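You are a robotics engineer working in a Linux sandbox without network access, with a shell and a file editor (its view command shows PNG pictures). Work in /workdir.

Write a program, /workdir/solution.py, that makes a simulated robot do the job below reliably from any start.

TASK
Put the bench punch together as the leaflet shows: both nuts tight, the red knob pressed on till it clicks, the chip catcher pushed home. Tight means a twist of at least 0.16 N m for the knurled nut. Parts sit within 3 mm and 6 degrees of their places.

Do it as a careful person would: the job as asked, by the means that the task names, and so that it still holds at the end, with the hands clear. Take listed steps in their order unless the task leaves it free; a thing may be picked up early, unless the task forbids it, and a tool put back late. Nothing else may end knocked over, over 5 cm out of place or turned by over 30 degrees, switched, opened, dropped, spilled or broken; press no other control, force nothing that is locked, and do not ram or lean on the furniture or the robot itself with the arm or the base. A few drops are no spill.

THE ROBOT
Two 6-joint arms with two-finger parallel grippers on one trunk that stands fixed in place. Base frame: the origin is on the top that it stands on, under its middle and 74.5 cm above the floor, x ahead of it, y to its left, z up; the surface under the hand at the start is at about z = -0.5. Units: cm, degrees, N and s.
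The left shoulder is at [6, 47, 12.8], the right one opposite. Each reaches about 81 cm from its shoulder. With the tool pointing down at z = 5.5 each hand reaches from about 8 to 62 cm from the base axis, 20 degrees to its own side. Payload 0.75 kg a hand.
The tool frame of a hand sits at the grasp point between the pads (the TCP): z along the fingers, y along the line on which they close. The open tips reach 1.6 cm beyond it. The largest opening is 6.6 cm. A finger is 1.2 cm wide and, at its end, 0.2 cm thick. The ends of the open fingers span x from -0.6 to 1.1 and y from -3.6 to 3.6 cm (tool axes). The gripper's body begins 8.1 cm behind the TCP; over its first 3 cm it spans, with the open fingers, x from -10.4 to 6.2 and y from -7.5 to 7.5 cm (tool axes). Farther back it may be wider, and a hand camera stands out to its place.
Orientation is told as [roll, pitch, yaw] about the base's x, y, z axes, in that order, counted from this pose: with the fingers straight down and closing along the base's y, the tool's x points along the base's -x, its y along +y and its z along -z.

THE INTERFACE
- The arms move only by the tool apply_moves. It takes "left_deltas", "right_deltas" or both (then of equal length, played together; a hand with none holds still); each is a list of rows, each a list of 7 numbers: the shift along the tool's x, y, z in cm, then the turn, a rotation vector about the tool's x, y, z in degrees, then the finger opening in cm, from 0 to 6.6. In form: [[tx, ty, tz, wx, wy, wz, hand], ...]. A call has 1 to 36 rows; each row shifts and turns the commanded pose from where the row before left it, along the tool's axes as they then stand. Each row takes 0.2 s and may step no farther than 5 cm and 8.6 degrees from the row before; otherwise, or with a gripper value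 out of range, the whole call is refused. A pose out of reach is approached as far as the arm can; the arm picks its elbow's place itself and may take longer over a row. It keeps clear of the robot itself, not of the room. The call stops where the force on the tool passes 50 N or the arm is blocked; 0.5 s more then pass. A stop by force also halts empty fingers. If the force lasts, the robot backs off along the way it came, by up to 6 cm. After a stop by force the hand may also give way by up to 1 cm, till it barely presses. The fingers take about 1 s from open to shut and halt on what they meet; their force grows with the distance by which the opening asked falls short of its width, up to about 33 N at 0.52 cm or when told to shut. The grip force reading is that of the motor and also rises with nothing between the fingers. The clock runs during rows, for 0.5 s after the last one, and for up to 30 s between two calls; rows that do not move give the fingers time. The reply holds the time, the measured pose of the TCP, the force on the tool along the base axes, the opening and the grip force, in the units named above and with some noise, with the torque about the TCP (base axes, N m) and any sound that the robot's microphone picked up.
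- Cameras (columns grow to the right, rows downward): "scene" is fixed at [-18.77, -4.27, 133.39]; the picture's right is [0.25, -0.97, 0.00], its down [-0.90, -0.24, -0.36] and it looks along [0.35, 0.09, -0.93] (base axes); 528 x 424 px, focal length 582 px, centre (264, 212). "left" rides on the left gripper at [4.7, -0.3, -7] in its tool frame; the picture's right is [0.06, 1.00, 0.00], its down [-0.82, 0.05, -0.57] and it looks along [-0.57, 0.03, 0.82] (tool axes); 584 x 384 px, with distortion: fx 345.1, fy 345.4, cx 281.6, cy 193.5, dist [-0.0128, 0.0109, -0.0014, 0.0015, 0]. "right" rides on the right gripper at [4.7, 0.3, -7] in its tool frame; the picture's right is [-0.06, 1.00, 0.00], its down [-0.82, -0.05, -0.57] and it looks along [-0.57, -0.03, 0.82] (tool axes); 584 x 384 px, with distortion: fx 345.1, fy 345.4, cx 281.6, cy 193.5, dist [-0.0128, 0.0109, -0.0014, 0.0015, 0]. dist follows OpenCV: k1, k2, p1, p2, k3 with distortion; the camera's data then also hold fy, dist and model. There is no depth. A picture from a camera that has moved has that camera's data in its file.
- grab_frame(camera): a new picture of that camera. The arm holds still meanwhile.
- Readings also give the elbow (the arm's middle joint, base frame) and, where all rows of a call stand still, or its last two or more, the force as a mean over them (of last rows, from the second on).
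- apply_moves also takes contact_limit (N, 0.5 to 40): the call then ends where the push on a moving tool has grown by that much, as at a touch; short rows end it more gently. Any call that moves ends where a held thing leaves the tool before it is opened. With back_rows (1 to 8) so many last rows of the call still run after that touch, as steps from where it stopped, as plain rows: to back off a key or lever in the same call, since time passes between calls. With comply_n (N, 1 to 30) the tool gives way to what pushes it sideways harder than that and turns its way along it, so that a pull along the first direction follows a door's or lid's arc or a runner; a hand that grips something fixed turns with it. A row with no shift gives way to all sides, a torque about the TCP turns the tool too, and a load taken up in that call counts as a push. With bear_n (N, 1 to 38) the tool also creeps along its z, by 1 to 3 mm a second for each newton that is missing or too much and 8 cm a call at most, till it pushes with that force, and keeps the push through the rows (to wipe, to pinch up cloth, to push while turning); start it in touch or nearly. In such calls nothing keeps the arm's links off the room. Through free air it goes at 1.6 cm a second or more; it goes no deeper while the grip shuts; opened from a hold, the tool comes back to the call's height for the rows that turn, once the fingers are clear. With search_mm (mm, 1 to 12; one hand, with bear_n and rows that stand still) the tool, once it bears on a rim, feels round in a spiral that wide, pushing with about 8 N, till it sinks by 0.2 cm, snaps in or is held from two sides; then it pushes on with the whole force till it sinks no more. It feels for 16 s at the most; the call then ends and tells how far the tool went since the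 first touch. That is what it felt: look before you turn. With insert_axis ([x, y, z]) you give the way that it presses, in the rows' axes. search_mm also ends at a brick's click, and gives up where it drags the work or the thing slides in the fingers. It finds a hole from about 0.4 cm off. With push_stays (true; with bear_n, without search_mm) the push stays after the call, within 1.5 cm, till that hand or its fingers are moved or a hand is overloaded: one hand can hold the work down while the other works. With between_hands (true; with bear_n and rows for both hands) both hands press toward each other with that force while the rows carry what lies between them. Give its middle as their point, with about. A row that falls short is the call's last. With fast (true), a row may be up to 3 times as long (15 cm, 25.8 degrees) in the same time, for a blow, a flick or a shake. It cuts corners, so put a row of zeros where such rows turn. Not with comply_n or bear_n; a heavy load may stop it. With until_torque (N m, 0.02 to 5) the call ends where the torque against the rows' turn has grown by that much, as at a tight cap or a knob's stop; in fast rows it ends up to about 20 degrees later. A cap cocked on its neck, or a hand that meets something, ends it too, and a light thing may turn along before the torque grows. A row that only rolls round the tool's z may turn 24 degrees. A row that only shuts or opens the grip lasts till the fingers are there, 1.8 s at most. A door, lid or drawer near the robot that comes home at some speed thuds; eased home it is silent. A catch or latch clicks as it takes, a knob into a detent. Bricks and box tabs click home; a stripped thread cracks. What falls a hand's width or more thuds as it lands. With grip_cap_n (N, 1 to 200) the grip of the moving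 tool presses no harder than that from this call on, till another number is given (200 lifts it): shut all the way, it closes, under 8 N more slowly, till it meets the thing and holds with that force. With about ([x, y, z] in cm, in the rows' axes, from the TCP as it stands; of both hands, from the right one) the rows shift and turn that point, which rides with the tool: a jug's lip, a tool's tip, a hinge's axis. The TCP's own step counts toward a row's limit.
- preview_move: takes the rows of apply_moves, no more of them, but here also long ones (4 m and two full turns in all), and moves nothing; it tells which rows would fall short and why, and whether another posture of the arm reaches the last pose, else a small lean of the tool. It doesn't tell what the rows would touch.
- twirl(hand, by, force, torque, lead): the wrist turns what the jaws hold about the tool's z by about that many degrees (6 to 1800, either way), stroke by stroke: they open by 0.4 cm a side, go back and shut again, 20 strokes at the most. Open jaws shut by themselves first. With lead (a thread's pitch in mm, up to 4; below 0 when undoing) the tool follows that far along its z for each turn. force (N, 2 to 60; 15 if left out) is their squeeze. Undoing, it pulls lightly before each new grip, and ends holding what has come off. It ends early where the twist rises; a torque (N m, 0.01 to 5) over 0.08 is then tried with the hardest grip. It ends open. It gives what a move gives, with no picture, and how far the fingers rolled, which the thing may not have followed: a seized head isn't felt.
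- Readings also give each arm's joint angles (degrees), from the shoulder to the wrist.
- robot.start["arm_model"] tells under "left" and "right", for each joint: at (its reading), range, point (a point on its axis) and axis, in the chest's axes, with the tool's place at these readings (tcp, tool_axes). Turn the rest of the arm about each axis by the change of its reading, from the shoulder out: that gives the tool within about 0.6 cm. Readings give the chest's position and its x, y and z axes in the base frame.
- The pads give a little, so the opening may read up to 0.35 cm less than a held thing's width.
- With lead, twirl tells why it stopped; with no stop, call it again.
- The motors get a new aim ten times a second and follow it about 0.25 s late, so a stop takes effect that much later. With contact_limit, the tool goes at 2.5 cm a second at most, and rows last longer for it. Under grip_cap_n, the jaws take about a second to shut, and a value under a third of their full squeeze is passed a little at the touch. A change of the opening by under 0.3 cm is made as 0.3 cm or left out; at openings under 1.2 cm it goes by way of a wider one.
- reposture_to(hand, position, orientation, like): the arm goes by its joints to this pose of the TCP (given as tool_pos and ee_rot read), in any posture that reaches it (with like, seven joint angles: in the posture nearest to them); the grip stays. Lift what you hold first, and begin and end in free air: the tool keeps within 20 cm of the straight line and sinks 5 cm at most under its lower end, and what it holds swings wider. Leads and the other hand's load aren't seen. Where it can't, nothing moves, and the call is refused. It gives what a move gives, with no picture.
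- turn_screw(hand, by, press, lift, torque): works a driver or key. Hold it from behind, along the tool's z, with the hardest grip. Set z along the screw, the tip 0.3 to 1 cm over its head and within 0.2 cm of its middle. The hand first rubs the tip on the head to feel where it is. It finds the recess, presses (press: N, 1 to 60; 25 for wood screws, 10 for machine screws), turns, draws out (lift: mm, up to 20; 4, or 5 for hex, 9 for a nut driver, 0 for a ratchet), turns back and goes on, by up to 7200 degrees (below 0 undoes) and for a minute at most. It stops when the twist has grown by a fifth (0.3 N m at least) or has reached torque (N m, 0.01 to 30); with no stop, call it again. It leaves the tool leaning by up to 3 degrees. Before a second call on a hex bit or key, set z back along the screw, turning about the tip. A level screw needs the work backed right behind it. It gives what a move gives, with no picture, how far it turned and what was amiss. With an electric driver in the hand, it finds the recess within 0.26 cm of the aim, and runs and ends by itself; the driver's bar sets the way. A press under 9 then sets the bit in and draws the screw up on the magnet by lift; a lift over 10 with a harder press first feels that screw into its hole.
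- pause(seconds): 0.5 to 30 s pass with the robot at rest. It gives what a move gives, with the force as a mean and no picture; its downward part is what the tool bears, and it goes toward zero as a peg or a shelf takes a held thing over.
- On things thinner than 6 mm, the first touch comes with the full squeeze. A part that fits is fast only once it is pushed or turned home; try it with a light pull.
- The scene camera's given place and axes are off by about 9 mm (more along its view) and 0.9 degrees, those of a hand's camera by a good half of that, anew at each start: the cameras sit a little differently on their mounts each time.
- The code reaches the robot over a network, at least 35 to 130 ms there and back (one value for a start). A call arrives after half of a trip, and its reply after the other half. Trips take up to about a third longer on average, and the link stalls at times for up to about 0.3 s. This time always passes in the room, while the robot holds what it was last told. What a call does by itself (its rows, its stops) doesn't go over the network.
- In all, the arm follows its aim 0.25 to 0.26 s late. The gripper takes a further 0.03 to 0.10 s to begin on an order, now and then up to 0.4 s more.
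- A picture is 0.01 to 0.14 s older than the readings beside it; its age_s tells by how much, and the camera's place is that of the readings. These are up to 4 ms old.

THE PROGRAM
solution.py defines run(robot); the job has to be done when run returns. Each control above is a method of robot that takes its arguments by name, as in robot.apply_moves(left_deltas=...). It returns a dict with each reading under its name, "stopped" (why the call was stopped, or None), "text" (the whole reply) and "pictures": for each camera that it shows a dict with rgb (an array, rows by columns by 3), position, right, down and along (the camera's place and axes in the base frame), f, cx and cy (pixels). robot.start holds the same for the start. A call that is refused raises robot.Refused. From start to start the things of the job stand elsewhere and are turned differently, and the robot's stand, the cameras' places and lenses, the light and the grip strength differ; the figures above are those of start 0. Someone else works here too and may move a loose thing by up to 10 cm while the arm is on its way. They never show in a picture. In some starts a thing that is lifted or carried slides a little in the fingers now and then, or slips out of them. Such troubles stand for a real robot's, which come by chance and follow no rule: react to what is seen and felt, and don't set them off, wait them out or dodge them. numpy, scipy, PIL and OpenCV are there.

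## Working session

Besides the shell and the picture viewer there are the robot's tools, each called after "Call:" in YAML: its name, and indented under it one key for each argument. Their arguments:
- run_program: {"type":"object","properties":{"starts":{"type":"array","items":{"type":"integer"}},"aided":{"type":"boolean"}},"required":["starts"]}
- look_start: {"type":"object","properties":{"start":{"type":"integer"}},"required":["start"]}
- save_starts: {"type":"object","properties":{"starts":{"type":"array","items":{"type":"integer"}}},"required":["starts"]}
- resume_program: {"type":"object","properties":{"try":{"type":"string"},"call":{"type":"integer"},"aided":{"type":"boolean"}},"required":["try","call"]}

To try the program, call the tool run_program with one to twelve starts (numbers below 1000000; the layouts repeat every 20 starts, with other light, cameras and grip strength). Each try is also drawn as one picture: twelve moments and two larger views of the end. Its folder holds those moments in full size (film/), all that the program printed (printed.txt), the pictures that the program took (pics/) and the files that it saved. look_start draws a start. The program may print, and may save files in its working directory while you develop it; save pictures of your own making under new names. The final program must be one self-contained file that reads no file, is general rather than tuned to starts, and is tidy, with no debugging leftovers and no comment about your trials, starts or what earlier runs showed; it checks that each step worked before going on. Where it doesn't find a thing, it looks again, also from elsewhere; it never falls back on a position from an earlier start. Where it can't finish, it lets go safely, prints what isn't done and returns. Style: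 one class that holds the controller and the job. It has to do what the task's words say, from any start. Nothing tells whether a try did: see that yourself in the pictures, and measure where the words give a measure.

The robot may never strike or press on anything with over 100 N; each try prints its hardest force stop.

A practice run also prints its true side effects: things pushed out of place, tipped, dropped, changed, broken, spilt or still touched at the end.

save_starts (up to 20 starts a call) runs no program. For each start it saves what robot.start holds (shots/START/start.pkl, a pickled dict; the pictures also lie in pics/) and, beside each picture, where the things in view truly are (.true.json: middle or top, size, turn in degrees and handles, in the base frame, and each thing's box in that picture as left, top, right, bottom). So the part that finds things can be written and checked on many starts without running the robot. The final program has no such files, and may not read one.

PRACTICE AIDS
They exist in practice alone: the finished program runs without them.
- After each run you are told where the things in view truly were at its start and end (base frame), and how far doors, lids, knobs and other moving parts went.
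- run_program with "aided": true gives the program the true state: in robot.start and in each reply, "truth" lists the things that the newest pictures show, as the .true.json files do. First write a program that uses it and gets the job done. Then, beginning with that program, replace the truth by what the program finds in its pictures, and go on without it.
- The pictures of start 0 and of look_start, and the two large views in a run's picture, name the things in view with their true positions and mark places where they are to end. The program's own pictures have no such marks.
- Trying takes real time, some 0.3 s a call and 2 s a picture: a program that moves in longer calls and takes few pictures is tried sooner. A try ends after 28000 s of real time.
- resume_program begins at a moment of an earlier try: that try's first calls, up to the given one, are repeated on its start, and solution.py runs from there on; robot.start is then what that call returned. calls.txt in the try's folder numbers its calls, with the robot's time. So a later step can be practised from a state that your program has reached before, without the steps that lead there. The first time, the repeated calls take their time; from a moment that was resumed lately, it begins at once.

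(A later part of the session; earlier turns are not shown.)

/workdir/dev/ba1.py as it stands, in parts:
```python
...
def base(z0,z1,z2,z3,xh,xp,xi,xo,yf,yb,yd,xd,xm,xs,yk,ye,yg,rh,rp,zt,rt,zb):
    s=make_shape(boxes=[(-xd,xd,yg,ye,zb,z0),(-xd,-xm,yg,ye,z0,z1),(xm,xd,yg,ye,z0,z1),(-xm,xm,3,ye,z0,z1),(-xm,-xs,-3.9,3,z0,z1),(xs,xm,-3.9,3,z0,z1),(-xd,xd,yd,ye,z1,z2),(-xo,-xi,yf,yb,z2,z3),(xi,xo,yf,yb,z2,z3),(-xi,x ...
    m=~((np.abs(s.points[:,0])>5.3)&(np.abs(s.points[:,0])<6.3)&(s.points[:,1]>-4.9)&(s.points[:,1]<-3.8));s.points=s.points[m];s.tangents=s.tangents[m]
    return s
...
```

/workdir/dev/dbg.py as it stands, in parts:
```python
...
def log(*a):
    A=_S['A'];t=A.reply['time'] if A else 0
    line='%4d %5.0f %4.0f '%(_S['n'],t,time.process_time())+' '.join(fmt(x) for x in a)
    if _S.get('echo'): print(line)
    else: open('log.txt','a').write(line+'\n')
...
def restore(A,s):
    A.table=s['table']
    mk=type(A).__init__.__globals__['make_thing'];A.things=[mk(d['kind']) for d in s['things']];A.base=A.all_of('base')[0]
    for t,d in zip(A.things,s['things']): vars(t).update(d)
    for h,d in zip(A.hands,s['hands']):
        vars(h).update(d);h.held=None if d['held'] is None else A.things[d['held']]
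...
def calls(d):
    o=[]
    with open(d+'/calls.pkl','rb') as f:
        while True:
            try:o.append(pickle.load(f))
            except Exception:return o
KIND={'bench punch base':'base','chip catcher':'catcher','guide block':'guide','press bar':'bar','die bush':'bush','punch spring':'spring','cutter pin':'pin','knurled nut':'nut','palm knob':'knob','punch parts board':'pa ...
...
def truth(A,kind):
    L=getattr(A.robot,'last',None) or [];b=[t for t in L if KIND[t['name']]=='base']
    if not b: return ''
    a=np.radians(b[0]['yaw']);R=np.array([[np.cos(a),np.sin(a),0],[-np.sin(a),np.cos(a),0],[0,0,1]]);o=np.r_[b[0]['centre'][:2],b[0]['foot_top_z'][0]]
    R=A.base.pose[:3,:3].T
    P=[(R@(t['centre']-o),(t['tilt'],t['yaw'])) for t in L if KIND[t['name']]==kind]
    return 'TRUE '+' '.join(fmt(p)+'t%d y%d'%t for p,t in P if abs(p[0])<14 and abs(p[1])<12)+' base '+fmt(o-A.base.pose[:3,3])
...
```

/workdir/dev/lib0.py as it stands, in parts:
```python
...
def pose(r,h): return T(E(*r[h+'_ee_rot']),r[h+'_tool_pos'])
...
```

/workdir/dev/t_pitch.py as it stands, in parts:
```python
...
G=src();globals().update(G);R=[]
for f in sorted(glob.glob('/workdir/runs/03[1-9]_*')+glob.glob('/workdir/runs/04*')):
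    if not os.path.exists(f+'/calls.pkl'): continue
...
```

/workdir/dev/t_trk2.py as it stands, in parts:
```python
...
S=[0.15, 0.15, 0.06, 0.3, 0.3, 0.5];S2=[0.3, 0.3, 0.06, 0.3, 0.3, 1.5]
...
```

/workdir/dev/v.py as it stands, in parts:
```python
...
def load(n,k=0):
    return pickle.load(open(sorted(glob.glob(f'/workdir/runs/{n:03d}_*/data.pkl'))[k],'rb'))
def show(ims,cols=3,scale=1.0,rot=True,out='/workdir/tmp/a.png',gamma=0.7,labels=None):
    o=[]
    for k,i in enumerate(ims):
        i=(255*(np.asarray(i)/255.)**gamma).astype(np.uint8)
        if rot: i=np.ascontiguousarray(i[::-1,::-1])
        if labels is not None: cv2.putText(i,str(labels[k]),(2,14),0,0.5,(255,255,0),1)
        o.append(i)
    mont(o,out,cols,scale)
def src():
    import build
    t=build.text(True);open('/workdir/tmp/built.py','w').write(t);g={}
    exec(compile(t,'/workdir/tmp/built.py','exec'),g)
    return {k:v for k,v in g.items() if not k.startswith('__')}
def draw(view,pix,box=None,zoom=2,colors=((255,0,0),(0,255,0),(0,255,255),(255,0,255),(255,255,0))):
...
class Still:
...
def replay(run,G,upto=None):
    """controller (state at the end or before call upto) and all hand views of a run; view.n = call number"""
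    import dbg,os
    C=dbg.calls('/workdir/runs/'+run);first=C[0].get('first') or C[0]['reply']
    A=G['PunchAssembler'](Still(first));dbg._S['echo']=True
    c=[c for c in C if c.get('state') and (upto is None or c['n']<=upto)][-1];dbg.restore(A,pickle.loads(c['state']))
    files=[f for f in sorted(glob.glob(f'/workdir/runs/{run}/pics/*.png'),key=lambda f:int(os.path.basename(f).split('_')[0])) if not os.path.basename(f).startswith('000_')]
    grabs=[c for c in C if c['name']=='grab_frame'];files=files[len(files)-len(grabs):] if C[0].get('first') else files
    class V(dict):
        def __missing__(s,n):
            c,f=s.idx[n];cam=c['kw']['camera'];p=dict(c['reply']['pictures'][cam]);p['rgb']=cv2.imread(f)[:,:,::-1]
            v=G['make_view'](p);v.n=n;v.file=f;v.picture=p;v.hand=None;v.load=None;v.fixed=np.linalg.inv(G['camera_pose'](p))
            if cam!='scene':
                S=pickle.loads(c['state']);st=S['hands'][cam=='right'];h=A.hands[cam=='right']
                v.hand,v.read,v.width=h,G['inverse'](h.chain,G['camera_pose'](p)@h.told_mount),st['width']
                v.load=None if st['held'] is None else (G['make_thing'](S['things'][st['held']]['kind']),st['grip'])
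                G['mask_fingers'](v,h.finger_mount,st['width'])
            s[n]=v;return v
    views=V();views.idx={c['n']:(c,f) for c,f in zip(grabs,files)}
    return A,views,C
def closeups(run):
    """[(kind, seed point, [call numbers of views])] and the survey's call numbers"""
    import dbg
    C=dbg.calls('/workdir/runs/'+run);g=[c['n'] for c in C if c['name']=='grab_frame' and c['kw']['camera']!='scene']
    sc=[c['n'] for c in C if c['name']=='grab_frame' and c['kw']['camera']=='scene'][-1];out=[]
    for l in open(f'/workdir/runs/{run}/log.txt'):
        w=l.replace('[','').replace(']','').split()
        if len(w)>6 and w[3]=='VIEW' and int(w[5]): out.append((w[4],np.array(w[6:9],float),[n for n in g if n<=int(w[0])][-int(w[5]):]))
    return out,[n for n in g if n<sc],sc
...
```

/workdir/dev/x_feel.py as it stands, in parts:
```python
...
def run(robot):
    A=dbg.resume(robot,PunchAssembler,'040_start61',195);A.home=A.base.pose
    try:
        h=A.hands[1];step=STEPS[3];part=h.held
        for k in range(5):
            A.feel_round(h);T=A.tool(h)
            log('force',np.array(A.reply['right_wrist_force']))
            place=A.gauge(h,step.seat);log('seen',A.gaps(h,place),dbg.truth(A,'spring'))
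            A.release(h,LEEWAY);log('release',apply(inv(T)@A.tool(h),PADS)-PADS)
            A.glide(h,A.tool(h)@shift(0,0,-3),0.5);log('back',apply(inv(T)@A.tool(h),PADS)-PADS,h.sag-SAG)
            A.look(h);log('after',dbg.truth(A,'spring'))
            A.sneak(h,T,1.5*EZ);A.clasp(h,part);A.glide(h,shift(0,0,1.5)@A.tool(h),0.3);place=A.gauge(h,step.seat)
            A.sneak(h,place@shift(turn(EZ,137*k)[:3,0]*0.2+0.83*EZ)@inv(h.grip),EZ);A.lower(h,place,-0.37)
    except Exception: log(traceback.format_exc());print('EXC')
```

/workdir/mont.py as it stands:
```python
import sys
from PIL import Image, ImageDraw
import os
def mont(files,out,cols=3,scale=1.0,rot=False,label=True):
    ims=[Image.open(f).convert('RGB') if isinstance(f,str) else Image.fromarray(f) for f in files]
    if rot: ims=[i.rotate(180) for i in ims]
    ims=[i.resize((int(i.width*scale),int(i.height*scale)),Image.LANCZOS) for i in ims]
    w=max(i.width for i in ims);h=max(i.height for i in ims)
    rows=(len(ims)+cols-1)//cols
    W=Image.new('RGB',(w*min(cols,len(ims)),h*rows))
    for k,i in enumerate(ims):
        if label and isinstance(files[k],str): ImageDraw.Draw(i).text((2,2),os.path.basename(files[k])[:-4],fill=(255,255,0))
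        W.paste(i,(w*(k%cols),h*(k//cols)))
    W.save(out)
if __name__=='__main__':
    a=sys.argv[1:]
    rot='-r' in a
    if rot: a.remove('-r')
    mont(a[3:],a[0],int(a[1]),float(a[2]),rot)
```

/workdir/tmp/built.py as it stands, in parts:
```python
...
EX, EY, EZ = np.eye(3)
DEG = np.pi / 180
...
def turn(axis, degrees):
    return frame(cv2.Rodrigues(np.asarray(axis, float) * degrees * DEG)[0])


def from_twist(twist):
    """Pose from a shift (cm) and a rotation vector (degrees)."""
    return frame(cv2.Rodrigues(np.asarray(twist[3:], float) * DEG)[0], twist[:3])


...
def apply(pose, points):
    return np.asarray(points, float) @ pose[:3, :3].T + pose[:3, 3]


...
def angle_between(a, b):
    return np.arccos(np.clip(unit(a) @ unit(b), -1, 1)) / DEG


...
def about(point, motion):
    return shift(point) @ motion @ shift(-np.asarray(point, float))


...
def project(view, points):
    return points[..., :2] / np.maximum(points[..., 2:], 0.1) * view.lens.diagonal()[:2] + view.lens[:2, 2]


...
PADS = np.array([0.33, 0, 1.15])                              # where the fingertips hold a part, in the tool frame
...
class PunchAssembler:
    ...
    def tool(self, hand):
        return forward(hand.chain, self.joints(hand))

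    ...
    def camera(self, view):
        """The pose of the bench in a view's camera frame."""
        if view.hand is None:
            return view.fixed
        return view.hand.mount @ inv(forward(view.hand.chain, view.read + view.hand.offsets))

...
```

View /workdir/tmp/a.png

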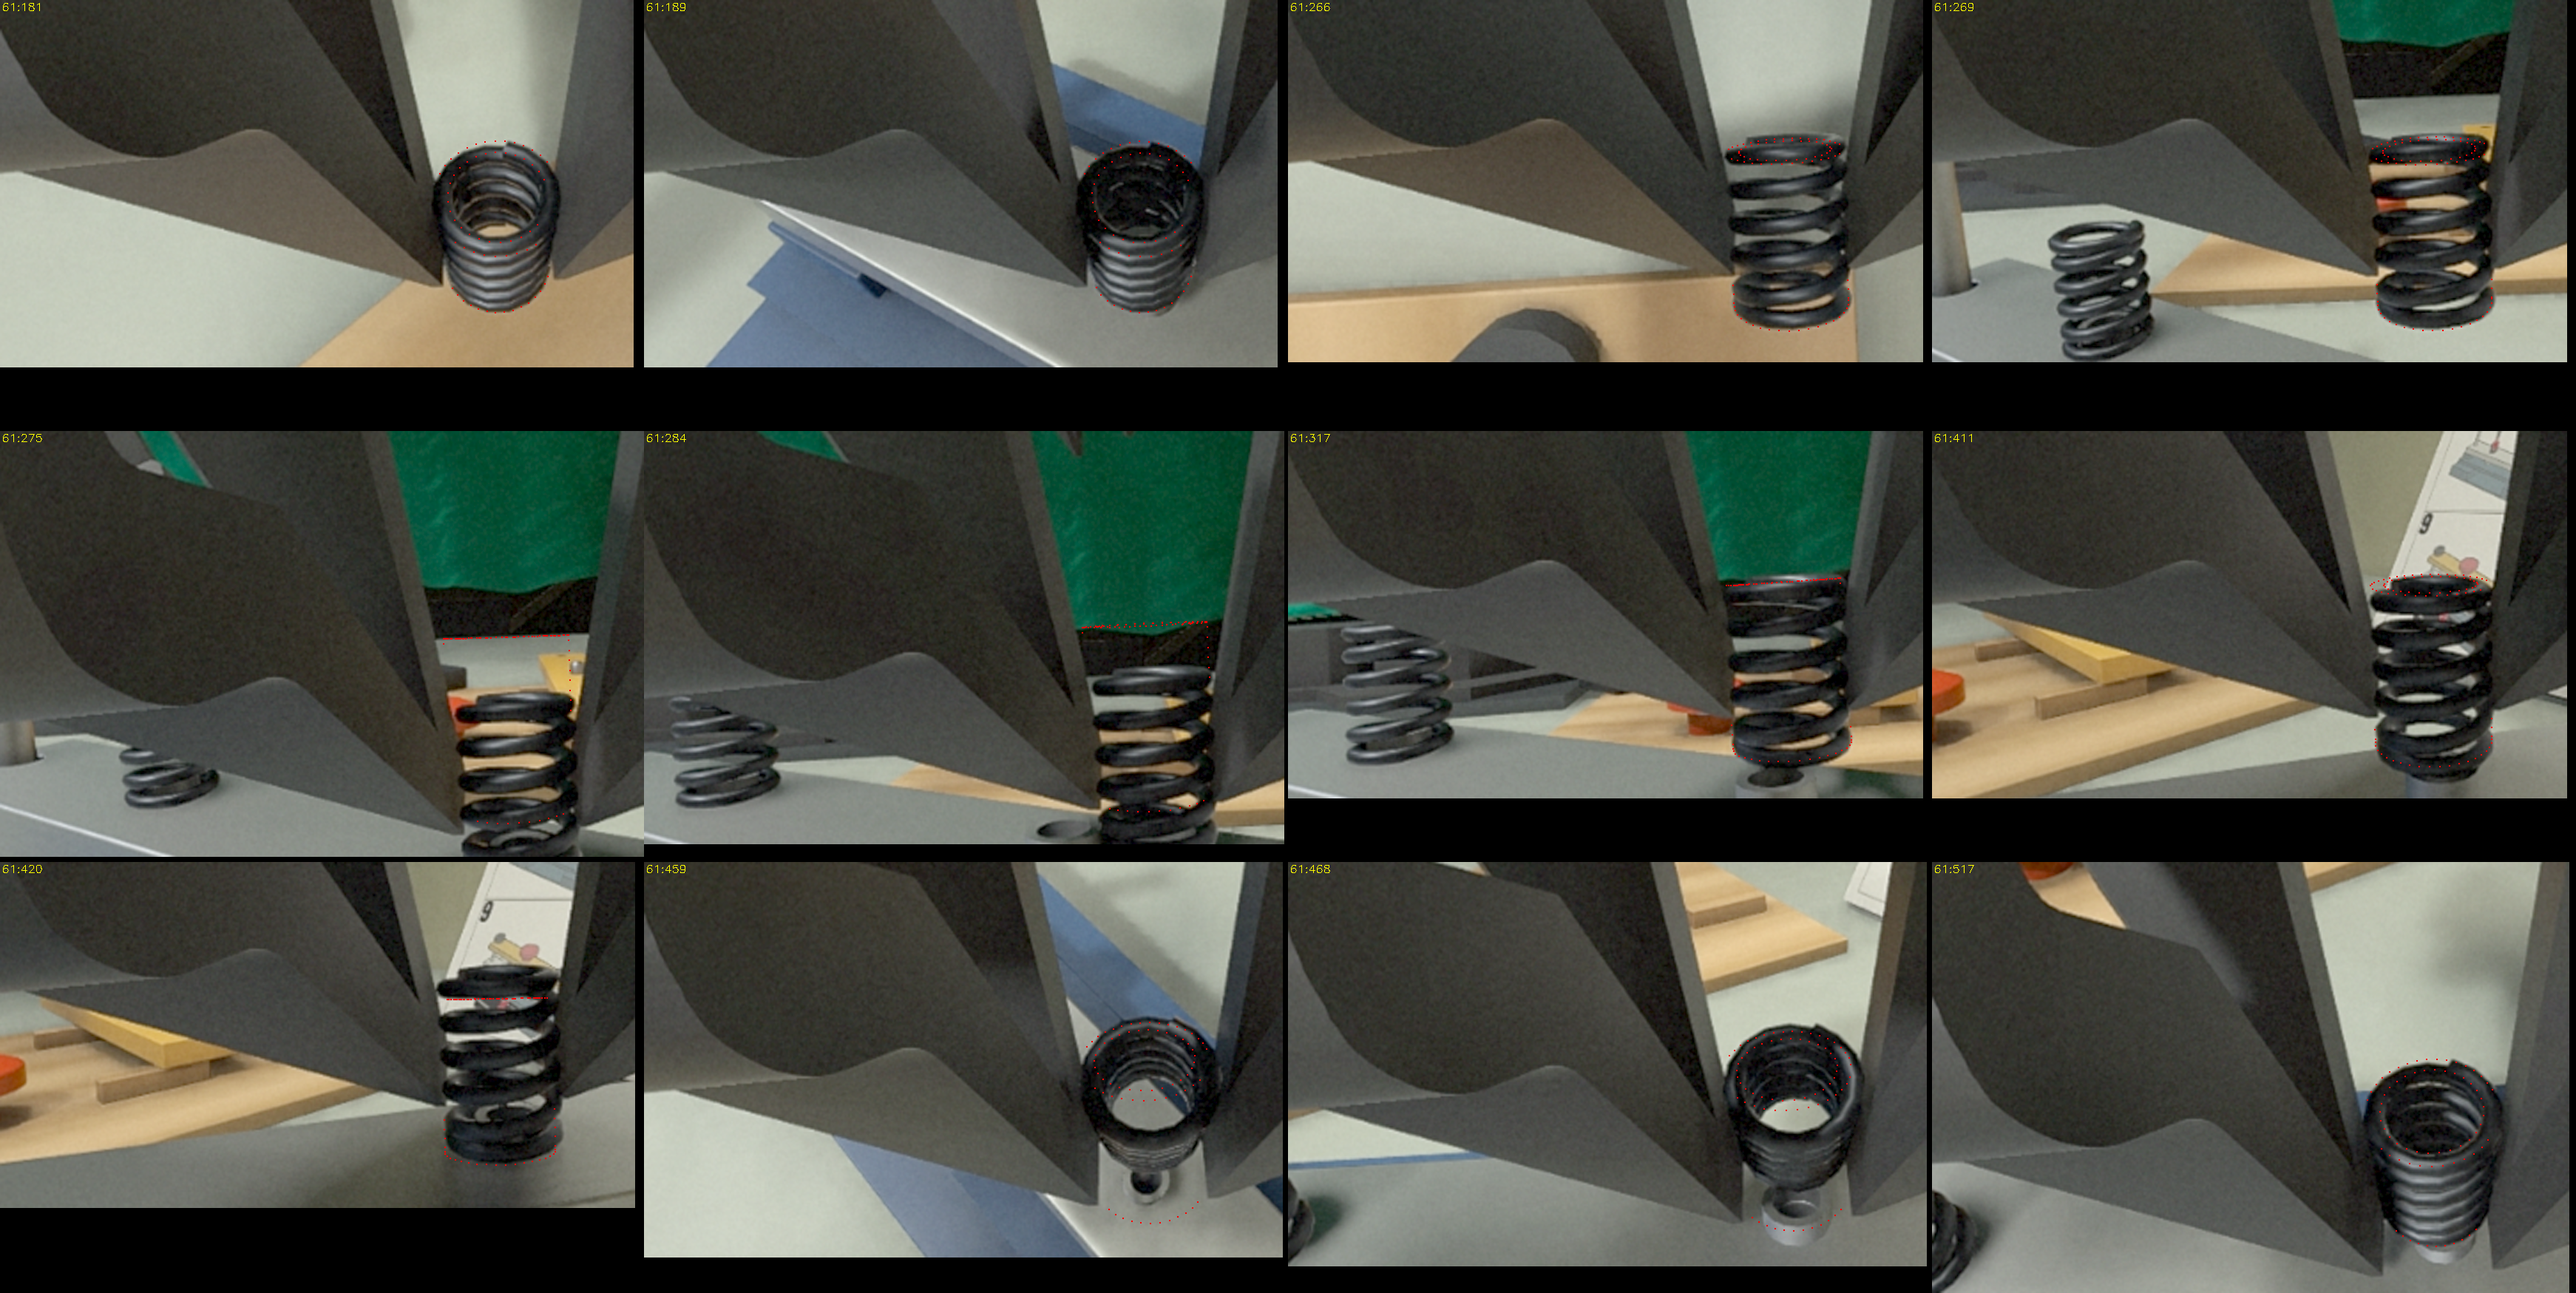

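```bash
cd /workdir && sed -n '1,/^def visible_edges/p' src/b_edges.py
```

```text
# ---------------------------------------------------------------------------- shapes and their edges

def make_shape(boxes=(), rods=(), rings=(), lines=(), spacing=0.3):
    """A rigid thing made of boxes (x0, x1, y0, y1, z0, z1) and upright rods (x, y, r, z0, z1).

    rings (x, y, r, z) and lines (from, to) are further edges, such as the mouths of holes.
    """
    boxes, rods = np.reshape(boxes, (-1, 3, 2)).astype(float), np.reshape(rods, (-1, 5)).astype(float)
    shape = Record(boxes=boxes, rods=rods, spacing=spacing)
    points, tangents = [], []

    def along(a, b):
        count = max(2, int(norm(b - a) / spacing))
        return a + np.outer((np.arange(count) + 0.5) / count, b - a)

    for box, axis, i, j in itertools.product(boxes, range(3), (0, 1), (0, 1)):
        u, v = (axis + 1) % 3, (axis + 2) % 3
        ends = np.zeros((2, 3))
        ends[:, axis], ends[:, u], ends[:, v] = box[axis], box[u, i], box[v, j]
        edge = along(*ends)
        filled = sum(distance_to(shape, edge + a * np.eye(3)[u] + b * np.eye(3)[v]) < 0
                     for a in (-0.02, 0.02) for b in (-0.02, 0.02))
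        points.append(edge[filled % 2 == 1])
        tangents.append(np.tile(np.eye(3)[axis], (len(points[-1]), 1)))
    for a, b in np.reshape(lines, (-1, 2, 3)).astype(float):
        points.append(along(a, b))
        tangents.append(np.tile(unit(b - a), (len(points[-1]), 1)))
    for x, y, radius, z in [*rings, *((*rod[:3], z) for rod in rods for z in rod[3:])]:
        angles = np.linspace(0, 2 * np.pi, max(20, int(2 * np.pi * radius / spacing)), endpoint=False)
        outward = np.c_[np.cos(angles), np.sin(angles), 0 * angles]
        points.append([x, y, z] + radius * outward)
        tangents.append(np.cross(EZ, outward))
    shape.points, shape.tangents = np.vstack(points), np.vstack(tangents)
    shape.low, shape.high = shape.points.min(0), shape.points.max(0)
    shape.middle = (shape.low + shape.high) / 2
    return shape


def distance_to(shape, points):
    """Signed distance from points in the shape's own frame to its surface."""
    nearest = np.full(len(points), np.inf)
    excesses = [np.maximum(box[:, 0] - points, points - box[:, 1]) for box in shape.boxes]
    excesses += [np.c_[np.hypot(points[:, 0] - x, points[:, 1] - y) - radius,
                       np.maximum(z0 - points[:, 2], points[:, 2] - z1)] for x, y, radius, z0, z1 in shape.rods]
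    for excess in excesses:
        nearest = np.minimum(nearest, norm(np.maximum(excess, 0), axis=1) + np.minimum(excess.max(1), 0))
    return nearest


def hidden_by(shape, points, eye, margin):
    """Which of the points the shape, grown by margin, hides from the eye (all in the shape's frame)."""
    rays = eye - points
    rays[np.abs(rays) < 1e-9] = 1e-9
    hidden = np.zeros(len(points), bool)
    for box in shape.boxes:
        a, b = (box[:, 0] - margin - points) / rays, (box[:, 1] + margin - points) / rays
        hidden |= np.maximum(np.minimum(a, b).max(1), 0) < np.minimum(np.maximum(a, b).min(1), 1)
    for x, y, radius, z0, z1 in shape.rods:
        offset, square = points[:, :2] - [x, y], (rays[:, :2] ** 2).sum(1)
        middle = -(offset * rays[:, :2]).sum(1) / square
        half = np.sqrt(np.maximum(middle ** 2 - ((offset ** 2).sum(1) - (radius + margin) ** 2) / square, 0))
        a, b = (z0 - margin - points[:, 2]) / rays[:, 2], (z1 + margin - points[:, 2]) / rays[:, 2]
        hidden |= (np.maximum(np.maximum(np.minimum(a, b), middle - half), 0)
                   < np.minimum(np.minimum(np.maximum(a, b), middle + half), 1))
    return hidden


def outline(shape, eye):
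    """Points and tangents of the edges that a shape shows to an eye given in its own frame."""
    points, tangents = [shape.points], [shape.tangents]
    for x, y, radius, z0, z1 in shape.rods:
        offset = eye[:2] - [x, y]
        if norm(offset) > 1.5 * radius:
            count = max(2, int((z1 - z0) / shape.spacing))
            heights = z0 + (np.arange(count) + 0.5) / count * (z1 - z0)
            for side in (-1, 1):
                angle = np.arctan2(offset[1], offset[0]) + side * np.arccos(radius / norm(offset))
                points.append([x + radius * np.cos(angle), y + radius * np.sin(angle), 0] + np.outer(heights, EZ))
                tangents.append(np.tile(EZ, (count, 1)))
    points, tangents = np.vstack(points), np.vstack(tangents)
    seen = ~hidden_by(shape, points, eye, -0.015)
    return points[seen], tangents[seen]


# ---------------------------------------------------------------------------- fitting shapes to pictures

def make_view(picture):
    """An undistorted picture, with its tones in linear light: brightness and two colour differences."""
    lens = np.array([[picture["f"], 0, picture["cx"] - 0.5],
                     [0, picture.get("fy", picture["f"]), picture["cy"] - 0.5], [0, 0, 1]])
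    rgb = np.asarray(picture["rgb"], np.float32)
    if "dist" in picture:
        maps = cv2.initUndistortRectifyMap(lens, np.asarray(picture["dist"], float), None, lens,
                                           rgb.shape[1::-1], cv2.CV_32FC1)
        rgb = np.clip(cv2.remap(rgb, *maps, cv2.INTER_CUBIC, borderMode=cv2.BORDER_REPLICATE), 0, 255)
    red, green, blue = cv2.split(cv2.GaussianBlur(rgb ** 2, (0, 0), 0.7))
    tones = cv2.merge([(red + 2 * green + blue) / 4, 1.2 * (red - blue), 1.2 * (green - (red + blue) / 2)])
    return Record(rgb=np.uint8(rgb), tones=tones, lens=lens, free=np.ones(rgb.shape[:2], np.uint8),
                  blockers=[], fields={})


def as_contrast(change, brightness):
    """A change of tone scaled so that edges in the shade count as much as those in the light."""
    level = np.sqrt(brightness + 25)
    return change / (2 * level * (level + 60))


def camera_pose(picture):
    axes = np.c_[picture["right"], picture["down"], picture["along"]]
    return frame(Rotation.from_matrix(axes).as_matrix(), picture["position"])


def project(view, points):
    return points[..., :2] / np.maximum(points[..., 2:], 0.1) * view.lens.diagonal()[:2] + view.lens[:2, 2]


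def sample(image, pixels, border=cv2.BORDER_REPLICATE):
    pixels = np.asarray(pixels, np.float32)
    values = cv2.remap(image, pixels.reshape(len(pixels), -1, 2), None, cv2.INTER_LINEAR, borderMode=border)
    return values.reshape(pixels.shape[:-1] + image.shape[2:])


def in_sight(view, points, own=None):
    """Which points (camera frame) lie in the picture, hidden neither by the fingers nor by a known thing."""
    seen = points[:, 2] > 2
    if seen.any():
        seen &= sample(view.free, project(view, points), cv2.BORDER_CONSTANT) > 0
    for thing, thing_from_camera in view.blockers:
        if thing is not own and seen.any():
            seen[seen] = ~hidden_by(thing.shape, apply(thing_from_camera, points[seen]), thing_from_camera[:3, 3], 0.03)
    return seen


def visible_edges(view, thing, camera_from_thing):
```

```bash
cd /workdir/dev && cat > mk_spr.py <<'E'
"""collect all held-spring pictures with prior, old result, truth"""
import os
from v import *
import dbg,glob,re
G=src();globals().update(G);D=[]
for f in sorted(glob.glob('/workdir/runs/03[1-9]_*')+glob.glob('/workdir/runs/04*')):
    if not os.path.exists(f+'/calls.pkl'): continue
    L=open(f+'/log.txt').read().splitlines();ns=[];g=0
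    for l in L:
        if 'gripped' in l: g=int(l.split()[0])
        if 'in hand spring' in l: ns.append((int(l.split()[0]),g))
    if not ns or not glob.glob(f+'/pics/*.png'): continue
    run=os.path.basename(f);A,V,C=replay(run,G);S={c['n']:c for c in C}
    for n,g in ns:
        if n+1 not in S or n not in V.idx: continue
        v=V[n];dbg.restore(A,pickle.loads(S[n+1]['state']));h=v.hand
        T=S[n]['reply'].get('truth') or [];b=[t for t in T if dbg.KIND[t['name']]=='base'];tool=inv(A.camera(v))@h.mount
        loc=inv(A.base.pose)@tool;true=None;sp=[t for t in T if dbg.KIND[t['name']]=='spring'];tilt=None
        if sp:
            t=min(sp,key=lambda t:norm(np.array(t['centre'])-tool[:3,3]))
            if norm(np.array(t['centre'])-tool[:3,3])<3:
                tilt=t['tilt']
                if b: true=A.base.pose[:3,:3].T@(t['centre']-np.r_[b[0]['centre'][:2],b[0]['foot_top_z'][0]])
        D.append(dict(run=run,n=n,g=g,rgb=v.rgb,free=v.free,lens=v.lens,mount=h.mount,prior=v.load[1],old=h.grip,loc=loc,true=true,tilt=tilt,width=v.width))
        del V[n]
pickle.dump(D,open('/workdir/tmp/spr.pkl','wb'));print(len(D),sum(d['true'] is not None for d in D),sum(d['tilt'] is not None for d in D))
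ims=[]
for run,n in (('040_start61',266),('040_start61',402),('040_start61',181)):
    d=[d for d in D if d['run']==run and d['n']==n][0];v=Record(**d);u,w=project(v,apply(d['mount']@d['old'],1.2*EZ))
    ims.append(draw(v,[],box=(u-50,w-65,100,130),zoom=4))
show(ims,3,1,gamma=0.6)
E
python3 mk_spr.py
```

```text
341 341 341
```

View /workdir/tmp/a.png

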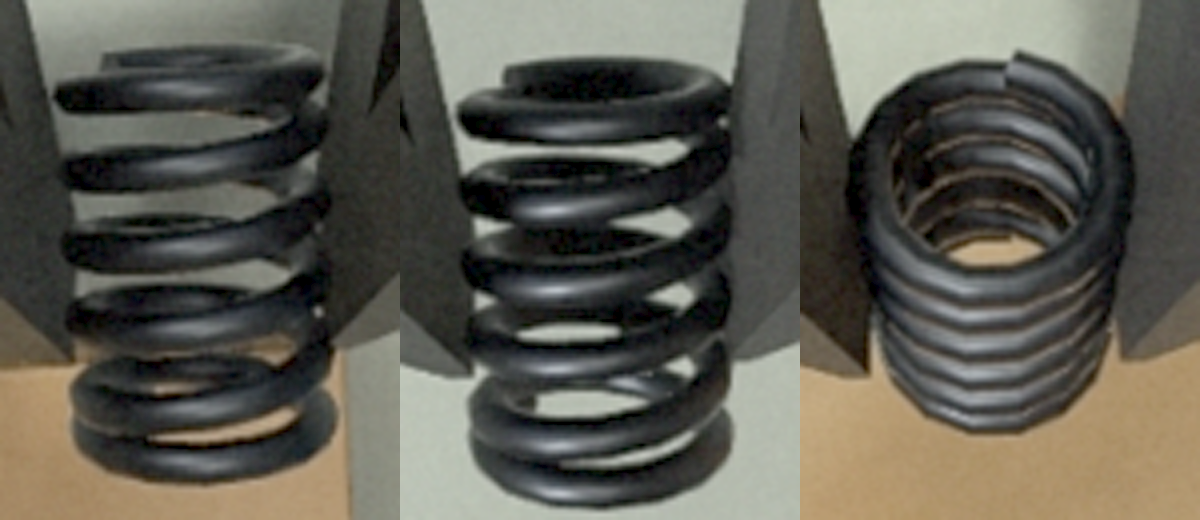

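```bash
cd /workdir/dev && cat > helix.py <<'E'
import os,time
from v import *
G=src();globals().update(G)
D=pickle.load(open('/workdir/tmp/spr.pkl','rb'))
def coil(R=0.71,r=0.12,N=6,a=1,e=0.24,L=2.4):
    t=np.linspace(0,N,int(16*N)+1)
    return np.c_[R*np.cos(2*np.pi*t),R*np.sin(2*np.pi*t),np.interp(t,[0,a,N-a,N],[r,r+e,L-r-e,L-r])],r
def shade(d,s1=0.8,s2=6,clip=0.25,op=3):
    g=np.log(np.float32(d['rgb']).max(2)+12);f=np.float32(d['free'])
    g=cv2.GaussianBlur(g,(0,0),s1)
    if op: g=cv2.morphologyEx(g,cv2.MORPH_OPEN,np.ones((op,op)))
    k=np.ones((2*s2+1,)*2,np.uint8)
    mid=cv2.GaussianBlur((cv2.dilate(g,k)+cv2.erode(g,k))/2,(0,0),2)
    return np.clip((mid-g)/clip,-1,1)*f
def cover(v,dark,pose,wire,r):
    loc=apply(pose,wire);px=project(v,loc)*2+0.5;th=int(round(4*r*v.lens[0,0]/loc[:,2].mean()))
    lo=np.clip(px.min(0)-th,0,None).astype(int);hi=(px.max(0)+th).astype(int)
    crop=dark[lo[1]:hi[1],lo[0]:hi[0]]
    if not crop.size: return 0
    m=np.zeros(crop.shape,np.uint8);cv2.polylines(m,[np.int32((px-lo)*8)],False,1,th,shift=3)
    return (crop*m).sum()/4
def cem(f,spread,n=200,it=14,seed=0,keep=20):
    rng=np.random.default_rng(seed);X=rng.normal(size=(3*n,len(spread)))*spread;best=[]
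    for _ in range(it):
        best=sorted(best+[(f(x),x) for x in X],key=lambda e:-e[0])[:keep]
        B=np.array([x for _,x in best]);i=rng.integers(keep,size=(3,n));X=B[i[0]]+0.6*(B[i[1]]-B[i[2]])+0.02*rng.normal(size=(n,len(spread)))*spread
    return best[0]
def pic(d,pose,wire,zoom=2):
    v=Record(**d);u,w=project(v,apply(pose,1.2*EZ));t=np.linspace(0,len(wire)-1,500);W=np.c_[tuple(np.interp(t,np.arange(len(wire)),wire[:,i]) for i in range(3))]
    return draw(v,[project(v,apply(pose,W))],box=(u-50,w-65,100,130),zoom=zoom)
if __name__=='__main__':
    ims=[]
    for run,n in (('040_start61',266),('040_start61',402),('040_start71',486),('040_start61',181),('040_start61',459)):
        d=min([d for d in D if d['run']==run],key=lambda d:abs(d['n']-n));v=Record(**d);dark=cv2.resize(shade(d),None,fx=2,fy=2)
        P=lambda x:d['mount']@about(PADS,from_twist(x[:6]))@d['old']@turn(EZ,x[6])
        W,r=coil();t=time.time();s,x=cem(lambda x:cover(v,dark,P(x),W,r),[.2,.05,.2,1.5,10,1,120]);t=time.time()-t
        p0=np.r_[x,0.71,0.12,6,1,0.24]
        s2,y=cem(lambda y:cover(v,dark,P((p0+y)[:7]),*coil(*(p0+y)[7:])),[.05,.03,.1,1,2,1,30,.02,.01,.2,.2,.05],n=300,it=30)
        y=p0+y;print(n,'%.1fs'%t,round(s),round(s2),np.round(y,2));ims.append(pic(d,P(y[:7]),coil(*y[7:])[0],3))
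    show(ims,5,1,gamma=0.6)
E
python3 helix.py
```

```text
266 0.5s 1613 2235 [  0.1   -0.02  -0.27  -3.39   5.79  -2.66 111.04   0.67   0.11   6.13   0.85   0.09]
402 0.5s 2594 2953 [  0.07  -0.02   0.06  -2.87  -1.41  -2.46 115.41   0.7    0.11   5.98   0.66   0.02]
486 0.5s 833 1315 [ -0.03   0.     0.27   1.32   0.78  -0.53 110.78   0.72   0.08   5.87   1.01   0.18]
181 0.5s 1144 1333 [  -0.04   -0.      0.04    0.14    1.69   -5.33 -243.08    0.72    0.1     5.54    1.82    0.32]
459 0.5s 1130 1335 [ -0.44  -0.02  -0.23  -3.91 -33.17  -4.86 -67.52   0.71   0.13   5.67   0.89   0.52]
```

View /workdir/tmp/a.png

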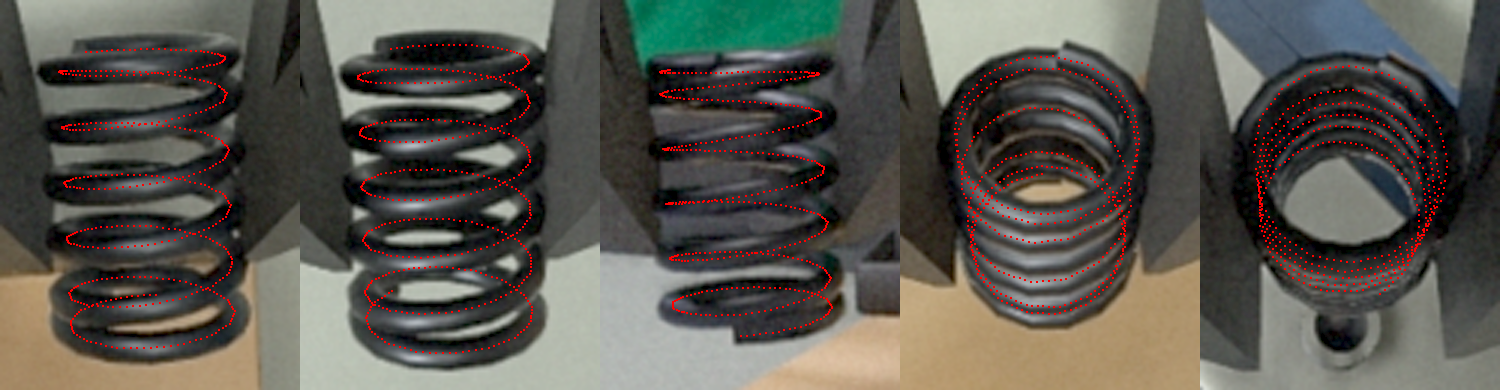

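```bash
cd /workdir/dev && cat > helix2.py <<'E'
from helix import *
sel=[d for d in D if np.arctan2(d['old'][0,2],-d['old'][2,2])/DEG<-35 and d['n']-d['g']<5][:8]
for par in ((0.71,0.11,6,0.8,0.09),(0.71,0.11,6,1,0.2),(0.71,0.11,6,0.6,0.0),(0.71,0.11,6,0.8,0.16),(0.71,0.11,6,1,0.1),(0.71,0.11,6,0.75,0.02)):
    W,r=coil(*par);out=[]
    for d in sel:
        v=Record(**d);dark=cv2.resize(shade(d),None,fx=2,fy=2)
        P=lambda x:d['mount']@about(PADS,from_twist(x[:6]))@d['old']@turn(EZ,x[6])
        out.append(max(cem(lambda x:cover(v,dark,P(x),W,r),[.2,.05,.2,1.5,6,1,120],it=22,seed=s)[0] for s in range(3)))
    print(par,np.round(out),sum(out))
E
python3 helix2.py
```

```text
(0.71, 0.11, 6, 0.8, 0.09) [2104. 2644. 1919. 1349. 2237. 2875. 3283. 2079.] 18490.572
(0.71, 0.11, 6, 1, 0.2) [1965. 2493. 1766. 1259. 2121. 2751. 3160. 1971.] 17485.7
(0.71, 0.11, 6, 0.6, 0.0) [2115. 2606. 1873. 1290. 2190. 2952. 3330. 2035.] 18391.514
(0.71, 0.11, 6, 0.8, 0.16) [1957. 2339. 1698. 1158. 2020. 2748. 3103. 1893.] 16916.842
(0.71, 0.11, 6, 1, 0.1) [2004. 2584. 1778. 1383. 2016. 2638. 3027. 2000.] 17429.48
(0.71, 0.11, 6, 0.75, 0.02) [2135. 2743. 1969. 1435. 2277. 2899. 3296. 2138.] 18890.398
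```

```bash
cd /workdir/dev && cat > helix3.py <<'E'
from helix import *
from multiprocessing import Pool
def err(d,g):
    P=d['loc']@g;return np.r_[apply(P,1.2*EZ)-d['true'],angle_between(P[:3,2],EZ)-d['tilt'] if abs(angle_between(P[:3,2],EZ)-d['tilt'])<90 else 180-angle_between(P[:3,2],EZ)-d['tilt']]
E=[d for d in D if d['n']-d['g']>3 and abs(abs(d['true'][0])-4)<2 and abs(d['true'][1])<2 and not (d['run'][:3]=='041' and d['n']>255)]
def one(a):
    i,o=a;d=E[i];v=Record(**d);W,r=coil(0.71,o.get('r',0.11),6,0.75,0.03);dark=cv2.resize(shade(d,**o.get('sh',{})),None,fx=2,fy=2)
    sp=np.array(o.get('sp',[.2,.05,.2,1.5,8,1,120]));Gp=lambda x:about(PADS,from_twist(x[:6]))@d['prior']@turn(EZ,x[6])
    s,x=cem(lambda x:cover(v,dark,d['mount']@Gp(x),W,r)-o.get('w',5)*((x/sp)[:6]**2).sum(),sp,it=o.get('it',20))
    return Gp(x),s
def stat(name,e):
    e=np.array(e);print(name,'med',np.round(np.median(e,0),2),'mad',np.round(np.median(abs(e-np.median(e,0)),0),2),'p90',np.round(np.percentile(abs(e),90,0),2),'max',np.round(abs(e).max(0),2))
if __name__=='__main__':
    cv2.setNumThreads(1);idx=range(0,len(E),int(sys.argv[1]));print(len(idx));stat('old',[err(E[i],E[i]['old']) for i in idx])
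    for o in eval(sys.argv[2]):
        with Pool(2) as p: R=p.map(one,[(i,o) for i in idx])
        e=[err(E[i],g) for i,(g,s) in zip(idx,R)];stat(str(o)+'\n   ',e)
    worst=np.argsort([-norm(x*[1,1,1,0.03]) for x in e])[:14];W,r=coil(0.71,0.11,6,0.75,0.03)
    show([pic(E[idx[k]],E[idx[k]]['mount']@R[k][0],W) for k in worst],7,1,gamma=0.6,labels=['%s %d'%(E[idx[k]]['run'][1:3]+E[idx[k]]['run'][-2:],E[idx[k]]['n']) for k in worst])
    for k in worst[:7]: print(E[idx[k]]['run'],E[idx[k]]['n'],np.round(e[k],2),round(R[k][1]))
E
time python3 helix3.py 2 "[{}]"
```

```text
137
old med [ 0.02 -0.01  0.05 -0.61] mad [0.06 0.06 0.07 0.98] p90 [0.17 0.18 0.33 7.44] max [ 0.29  0.41  1.1  35.84]
{}
    med [ 0.02 -0.03  0.07  4.15] mad [0.1  0.14 0.26 2.71] p90 [0.21 0.29 0.56 8.78] max [ 0.54  0.6   0.84 28.08]
039_start55 332 [-0.14 -0.34  0.39 28.08] 216
040_start61 461 [  0.09   0.31  -0.57 -22.2 ] 1034
037_start46 180 [ 0.12 -0.03 -0.84  8.97] 1025
039_start53 182 [ 0.27 -0.16 -0.52 16.8 ] 473
040_start62 215 [-0.54  0.26 -0.5   4.17] 923
031_start43 405 [ 0.16 -0.32  0.63  2.84] 1072
031_start43 597 [ 0.24 -0.29  0.6   2.96] 1282
real	0m48.675s
user	1m30.344s
sys	0m0.504s
```

View /workdir/tmp/a.png

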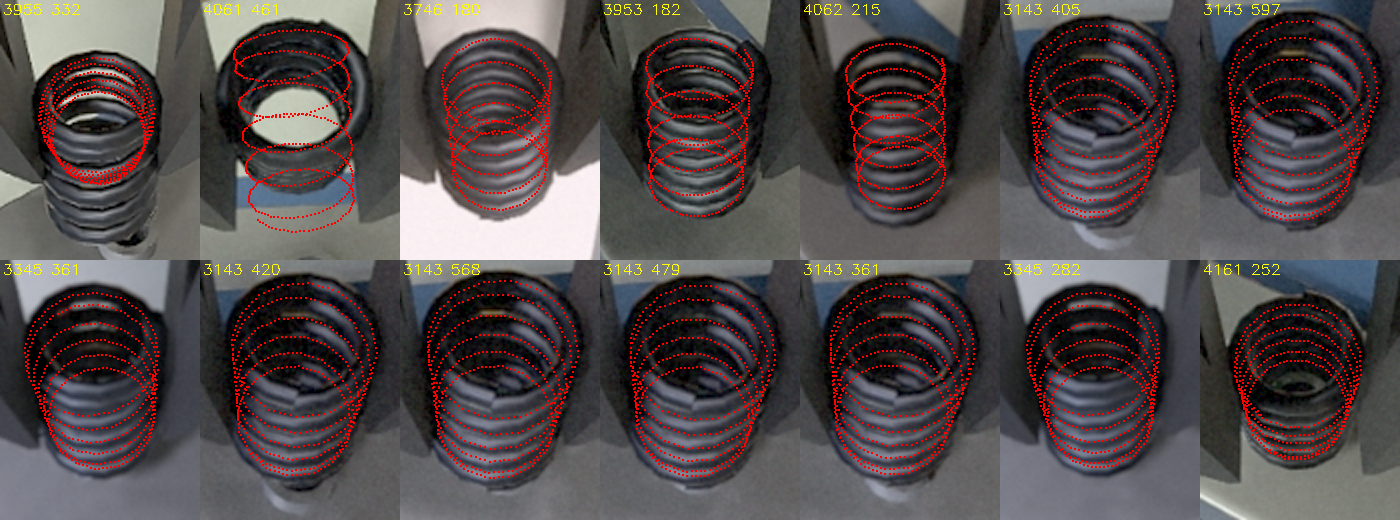

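```bash
cd /workdir/dev && cat > helix4.py <<'E'
from helix3 import *
first={}
for d in D: first.setdefault((d['run'],d['g']),d)
F=[d for d in E if d['g'] and d['run'][:3]>='037' and d['run'][:3]!='041']
stat('old  ',[err(d,d['old']) for d in F]);stat('grasp',[err(d,first[d['run'],d['g']]['prior']) for d in F]);stat('pick ',[err(d,first[d['run'],d['g']]['old']) for d in F])
seen={}
for d in F: seen.setdefault((d['run'],d['g']),[]).append(d)
F=[l[min(1,len(l)-1)] for l in seen.values()]
stat('old  ',[err(d,d['old']) for d in F]);stat('grasp',[err(d,first[d['run'],d['g']]['prior']) for d in F]);stat('pick ',[err(d,first[d['run'],d['g']]['old']) for d in F])
for l in seen.values():
    d=l[0];f=first[d['run'],d['g']];pit=lambda g:np.arctan(g[0,2]/-g[2,2])/DEG
    print(d['run'][1:3],d['run'][-2:],d['n'],'pitch grasp %.0f pick %.0f then'%(pit(f['prior']),pit(f['old'])),[round(pit(x['old'])) for x in l[:4]],'true tilt',[int(x['tilt']) for x in l[:4]],'by grasp',[round(err(x,f['prior'])[3]+x['tilt']) for x in l[:4]],'by old',[round(err(x,x['old'])[3]+x['tilt']) for x in l[:4]]) if max(x['tilt'] for x in l[:4])>3 else 0
E
python3 helix4.py
```

```text
old   med [ 0.   -0.01  0.04 -1.29] mad [0.06 0.06 0.09 1.42] p90 [ 0.14  0.24  0.34 12.48] max [ 0.29  0.57  1.14 35.84]
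grasp med [-0.02 -0.04 -0.02  0.05] mad [0.05 0.07 0.08 0.93] p90 [ 0.15  0.25  0.24 12.29] max [ 0.25  0.4   1.22 35.7 ]
pick  med [-0.01 -0.03  0.01 -0.64] mad [0.04 0.06 0.08 1.58] p90 [ 0.13  0.2   0.42 11.19] max [ 0.33  0.35  1.22 35.84]
old   med [-0.   -0.02  0.01 -0.61] mad [0.05 0.05 0.09 0.99] p90 [0.14 0.19 0.32 9.8 ] max [ 0.29  0.3   1.1  29.31]
grasp med [-0.03 -0.   -0.    0.01] mad [0.04 0.05 0.07 0.77] p90 [0.14 0.18 0.17 5.73] max [ 0.24  0.36  0.56 30.88]
pick  med [-0.   -0.01  0.02 -0.7 ] mad [0.05 0.04 0.08 1.27] p90 [0.14 0.17 0.24 8.98] max [ 0.33  0.21  1.06 30.79]
37 46 174 pitch grasp 0 pick 21 then [24, 22] true tilt [20, 23] by grasp [21, 24] by old [3, 2]
37 46 224 pitch grasp -40 pick -38 then [-34, -34] true tilt [3, 7] by grasp [2, 5] by old [4, 2]
37 48 206 pitch grasp 0 pick 7 then [7, 7] true tilt [10, 8] by grasp [8, 7] by old [1, 1]
37 50 239 pitch grasp -50 pick -49 then [-51, -52, -53, -52] true tilt [3, 1, 3, 4] by grasp [2, 2, 4, 5] by old [3, 2, 1, 3]
37 51 197 pitch grasp -10 pick -7 then [-7, -10] true tilt [4, 3] by grasp [4, 3] by old [2, 3]
39 52 293 pitch grasp -0 pick -0 then [4, 8, 9] true tilt [1, 3, 5] by grasp [1, 3, 7] by old [3, 5, 2]
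39 52 330 pitch grasp -0 pick 1 then [2, 0] true tilt [2, 16] by grasp [2, 1] by old [0, 1]
39 53 204 pitch grasp -0 pick 0 then [0, -2, -1] true tilt [1, 7, 6] by grasp [1, 2, 3] by old [0, 0, 2]
39 55 200 pitch grasp -10 pick -8 then [-9, -11, -12, -12] true tilt [5, 13, 13, 12] by grasp [3, 1, 2, 2] by old [2, 2, 0, 1]
39 55 332 pitch grasp -10 pick -9 then [-11, -11, -10, -8] true tilt [2, 0, 13, 14] by grasp [2, 2, 3, 2] by old [2, 1, 3, 3]
39 58 320 pitch grasp 0 pick 1 then [2, 3, 6] true tilt [3, 12, 1] by grasp [3, 2, 2] by old [1, 2, 4]
40 61 269 pitch grasp -50 pick -46 then [-45, -51, -51, -53] true tilt [5, 6, 0, 3] by grasp [4, 5, 2, 5] by old [1, 6, 1, 2]
40 61 404 pitch grasp -50 pick -48 then [-47, -47, -60, -60] true tilt [2, 3, 2, 12] by grasp [3, 2, 2, 12] by old [0, 1, 11, 2]
40 61 461 pitch grasp -19 pick -19 then [-19, -18, -13, -12] true tilt [36, 32, 29, 23] by grasp [0, 1, 0, 6] by old [0, 3, 7, 2]
40 63 208 pitch grasp 0 pick -2 then [-2, -1, -1] true tilt [1, 3, 5] by grasp [1, 4, 1] by old [1, 3, 1]
40 63 244 pitch grasp 0 pick 4 then [3, 1] true tilt [3, 8] by grasp [4, 2] by old [1, 2]
40 69 312 pitch grasp -50 pick -52 then [-52, -53] true tilt [176, 175] by grasp [177, 176] by old [180, 179]
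40 71 485 pitch grasp -50 pick -54 then [-54, -54] true tilt [179, 179] by grasp [177, 175] by old [179, 179]
```

```bash
cd /workdir && f(){ awk -v a=$2 -v b=$3 '$1>=a && $1<=b' runs/$1/log.txt | grep -E "hover|down|seen|first touch|confirm" | sed -E 's/apply_moves.*first touch/feel/; s/ base \[.*//; s/ \/ .*//' | cut -c1-6,16-130; echo; }; f 039_start52 330 345; f 039_start53 204 232; f 039_start58 320 342; f 040_start63 244 260; f 039_start55 343 370
```

```text
 334     hover 0 [0.09 -0.07 0.41]
 335     down -0.37 [-0.11 -0.14 0.40]
 336     down -0.77 [-0.35 -0.20 0.21]
 337     seen [-0.28 -0.21 -0.21] TRUE [-3.82 0.11 7.20]t0 y-162 [3.68 -0.10 7.40]t16 y138
 343   confirm spring 0.79 17.45 0.13 [0.15 0.01 0.01 0.26 -0.80 0.00] TRUE [-3.82 0.10 7.20]t0 y-162 [4.11 0.02 7.20]t0 

 208     hover 0 [-0.02 -0.03 0.41]
 209     down -0.37 [0.23 -0.09 0.26]
 210     down -0.77 [0.64 -0.31 0.09]
 211     seen [0.50 -0.29 -0.33] TRUE [4.59 -0.29 7.50]t7 y24 [-4.00 -0.03 7.20]t0 y12
 216     hover 1 [-0.03 0.08 0.17]
 217     down -0.37 [0.04 0.06 0.20]
 218     down -0.77 [0.18 0.01 0.06]
 219     seen [0.25 0.02 -0.33] TRUE [4.20 0.02 7.60]t6 y19 [-4.00 -0.03 7.20]t0 y12
 225   confirm spring 0.85 20.28 0.13 [-0.12 -0.00 0.01 -0.07 -0.61 0.00] TRUE [3.90 0.04 7.20]t0 y16 [-4.00 -0.03 7.20]t

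 325     hover 0 [0.03 0.10 0.38]
 326     down -0.37 [0.05 0.35 0.10]
 327     seen [0.04 0.43 -0.37] TRUE [-4.02 0.34 7.30]t12 y-62
 332     hover 1 [0.02 -0.01 0.21]
 333     down -0.37 [-0.01 0.27 0.45]
 334     >> feel: [-0.09, -0.32, -0.61]
 335     seen [-0.03 0.09 -0.53] TRUE [-3.95 -0.16 7.20]t1 y-63
 341   confirm spring 0.85 20.37 0.15 [0.05 -0.13 0.06 0.10 -0.51 0.00] TRUE [-3.98 -0.07 7.20]t0 y-63

 248     hover 0 [0.04 -0.05 0.19]
 249     down -0.37 [0.09 0.14 0.33]
 250     down -0.77 [0.01 0.30 -0.16]
 251     seen [-0.02 0.10 -0.60] TRUE [-4.14 0.01 7.20]t0 y-123 [4.04 0.27 7.30]t8 y150
 257   confirm spring 0.80 18.26 0.07 [0.00 0.02 -0.06 -0.24 0.65 -0.00] TRUE [-4.14 0.02 7.20]t0 y-123 [3.92 0.01 7.20]t

 343     hover 1 [-0.04 -0.04 0.37]
 344     down -0.37 [-0.16 -0.27 0.60]
 345     down -0.77 [-0.34 -0.56 0.42]
 346     seen [-0.37 -0.52 -0.01] TRUE [-4.32 -0.31 7.40]t13 y-72
 351     hover 2 [-0.12 -0.00 0.29]
 352     down -0.37 [-0.17 -0.27 0.28]
 353     down -0.77 [-0.23 -0.47 0.28]
 354     seen [-0.32 -0.41 -0.17] TRUE [-4.21 -0.24 7.30]t14 y-73
 359     hover 3 [0.03 0.04 0.26]
 360     down -0.37 [-0.03 -0.08 0.69]
 361     >> feel: [-0.06, -0.42, -0.68]
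 362     seen [0.20 0.12 -0.32] TRUE [-3.90 0.16 7.20]t1 y-75
 368   confirm spring 0.92 23.55 0.07 [0.03 0.06 0.01 0.15 -0.03 0.00] TRUE [-3.90 0.17 7.20]t0 y-74
```

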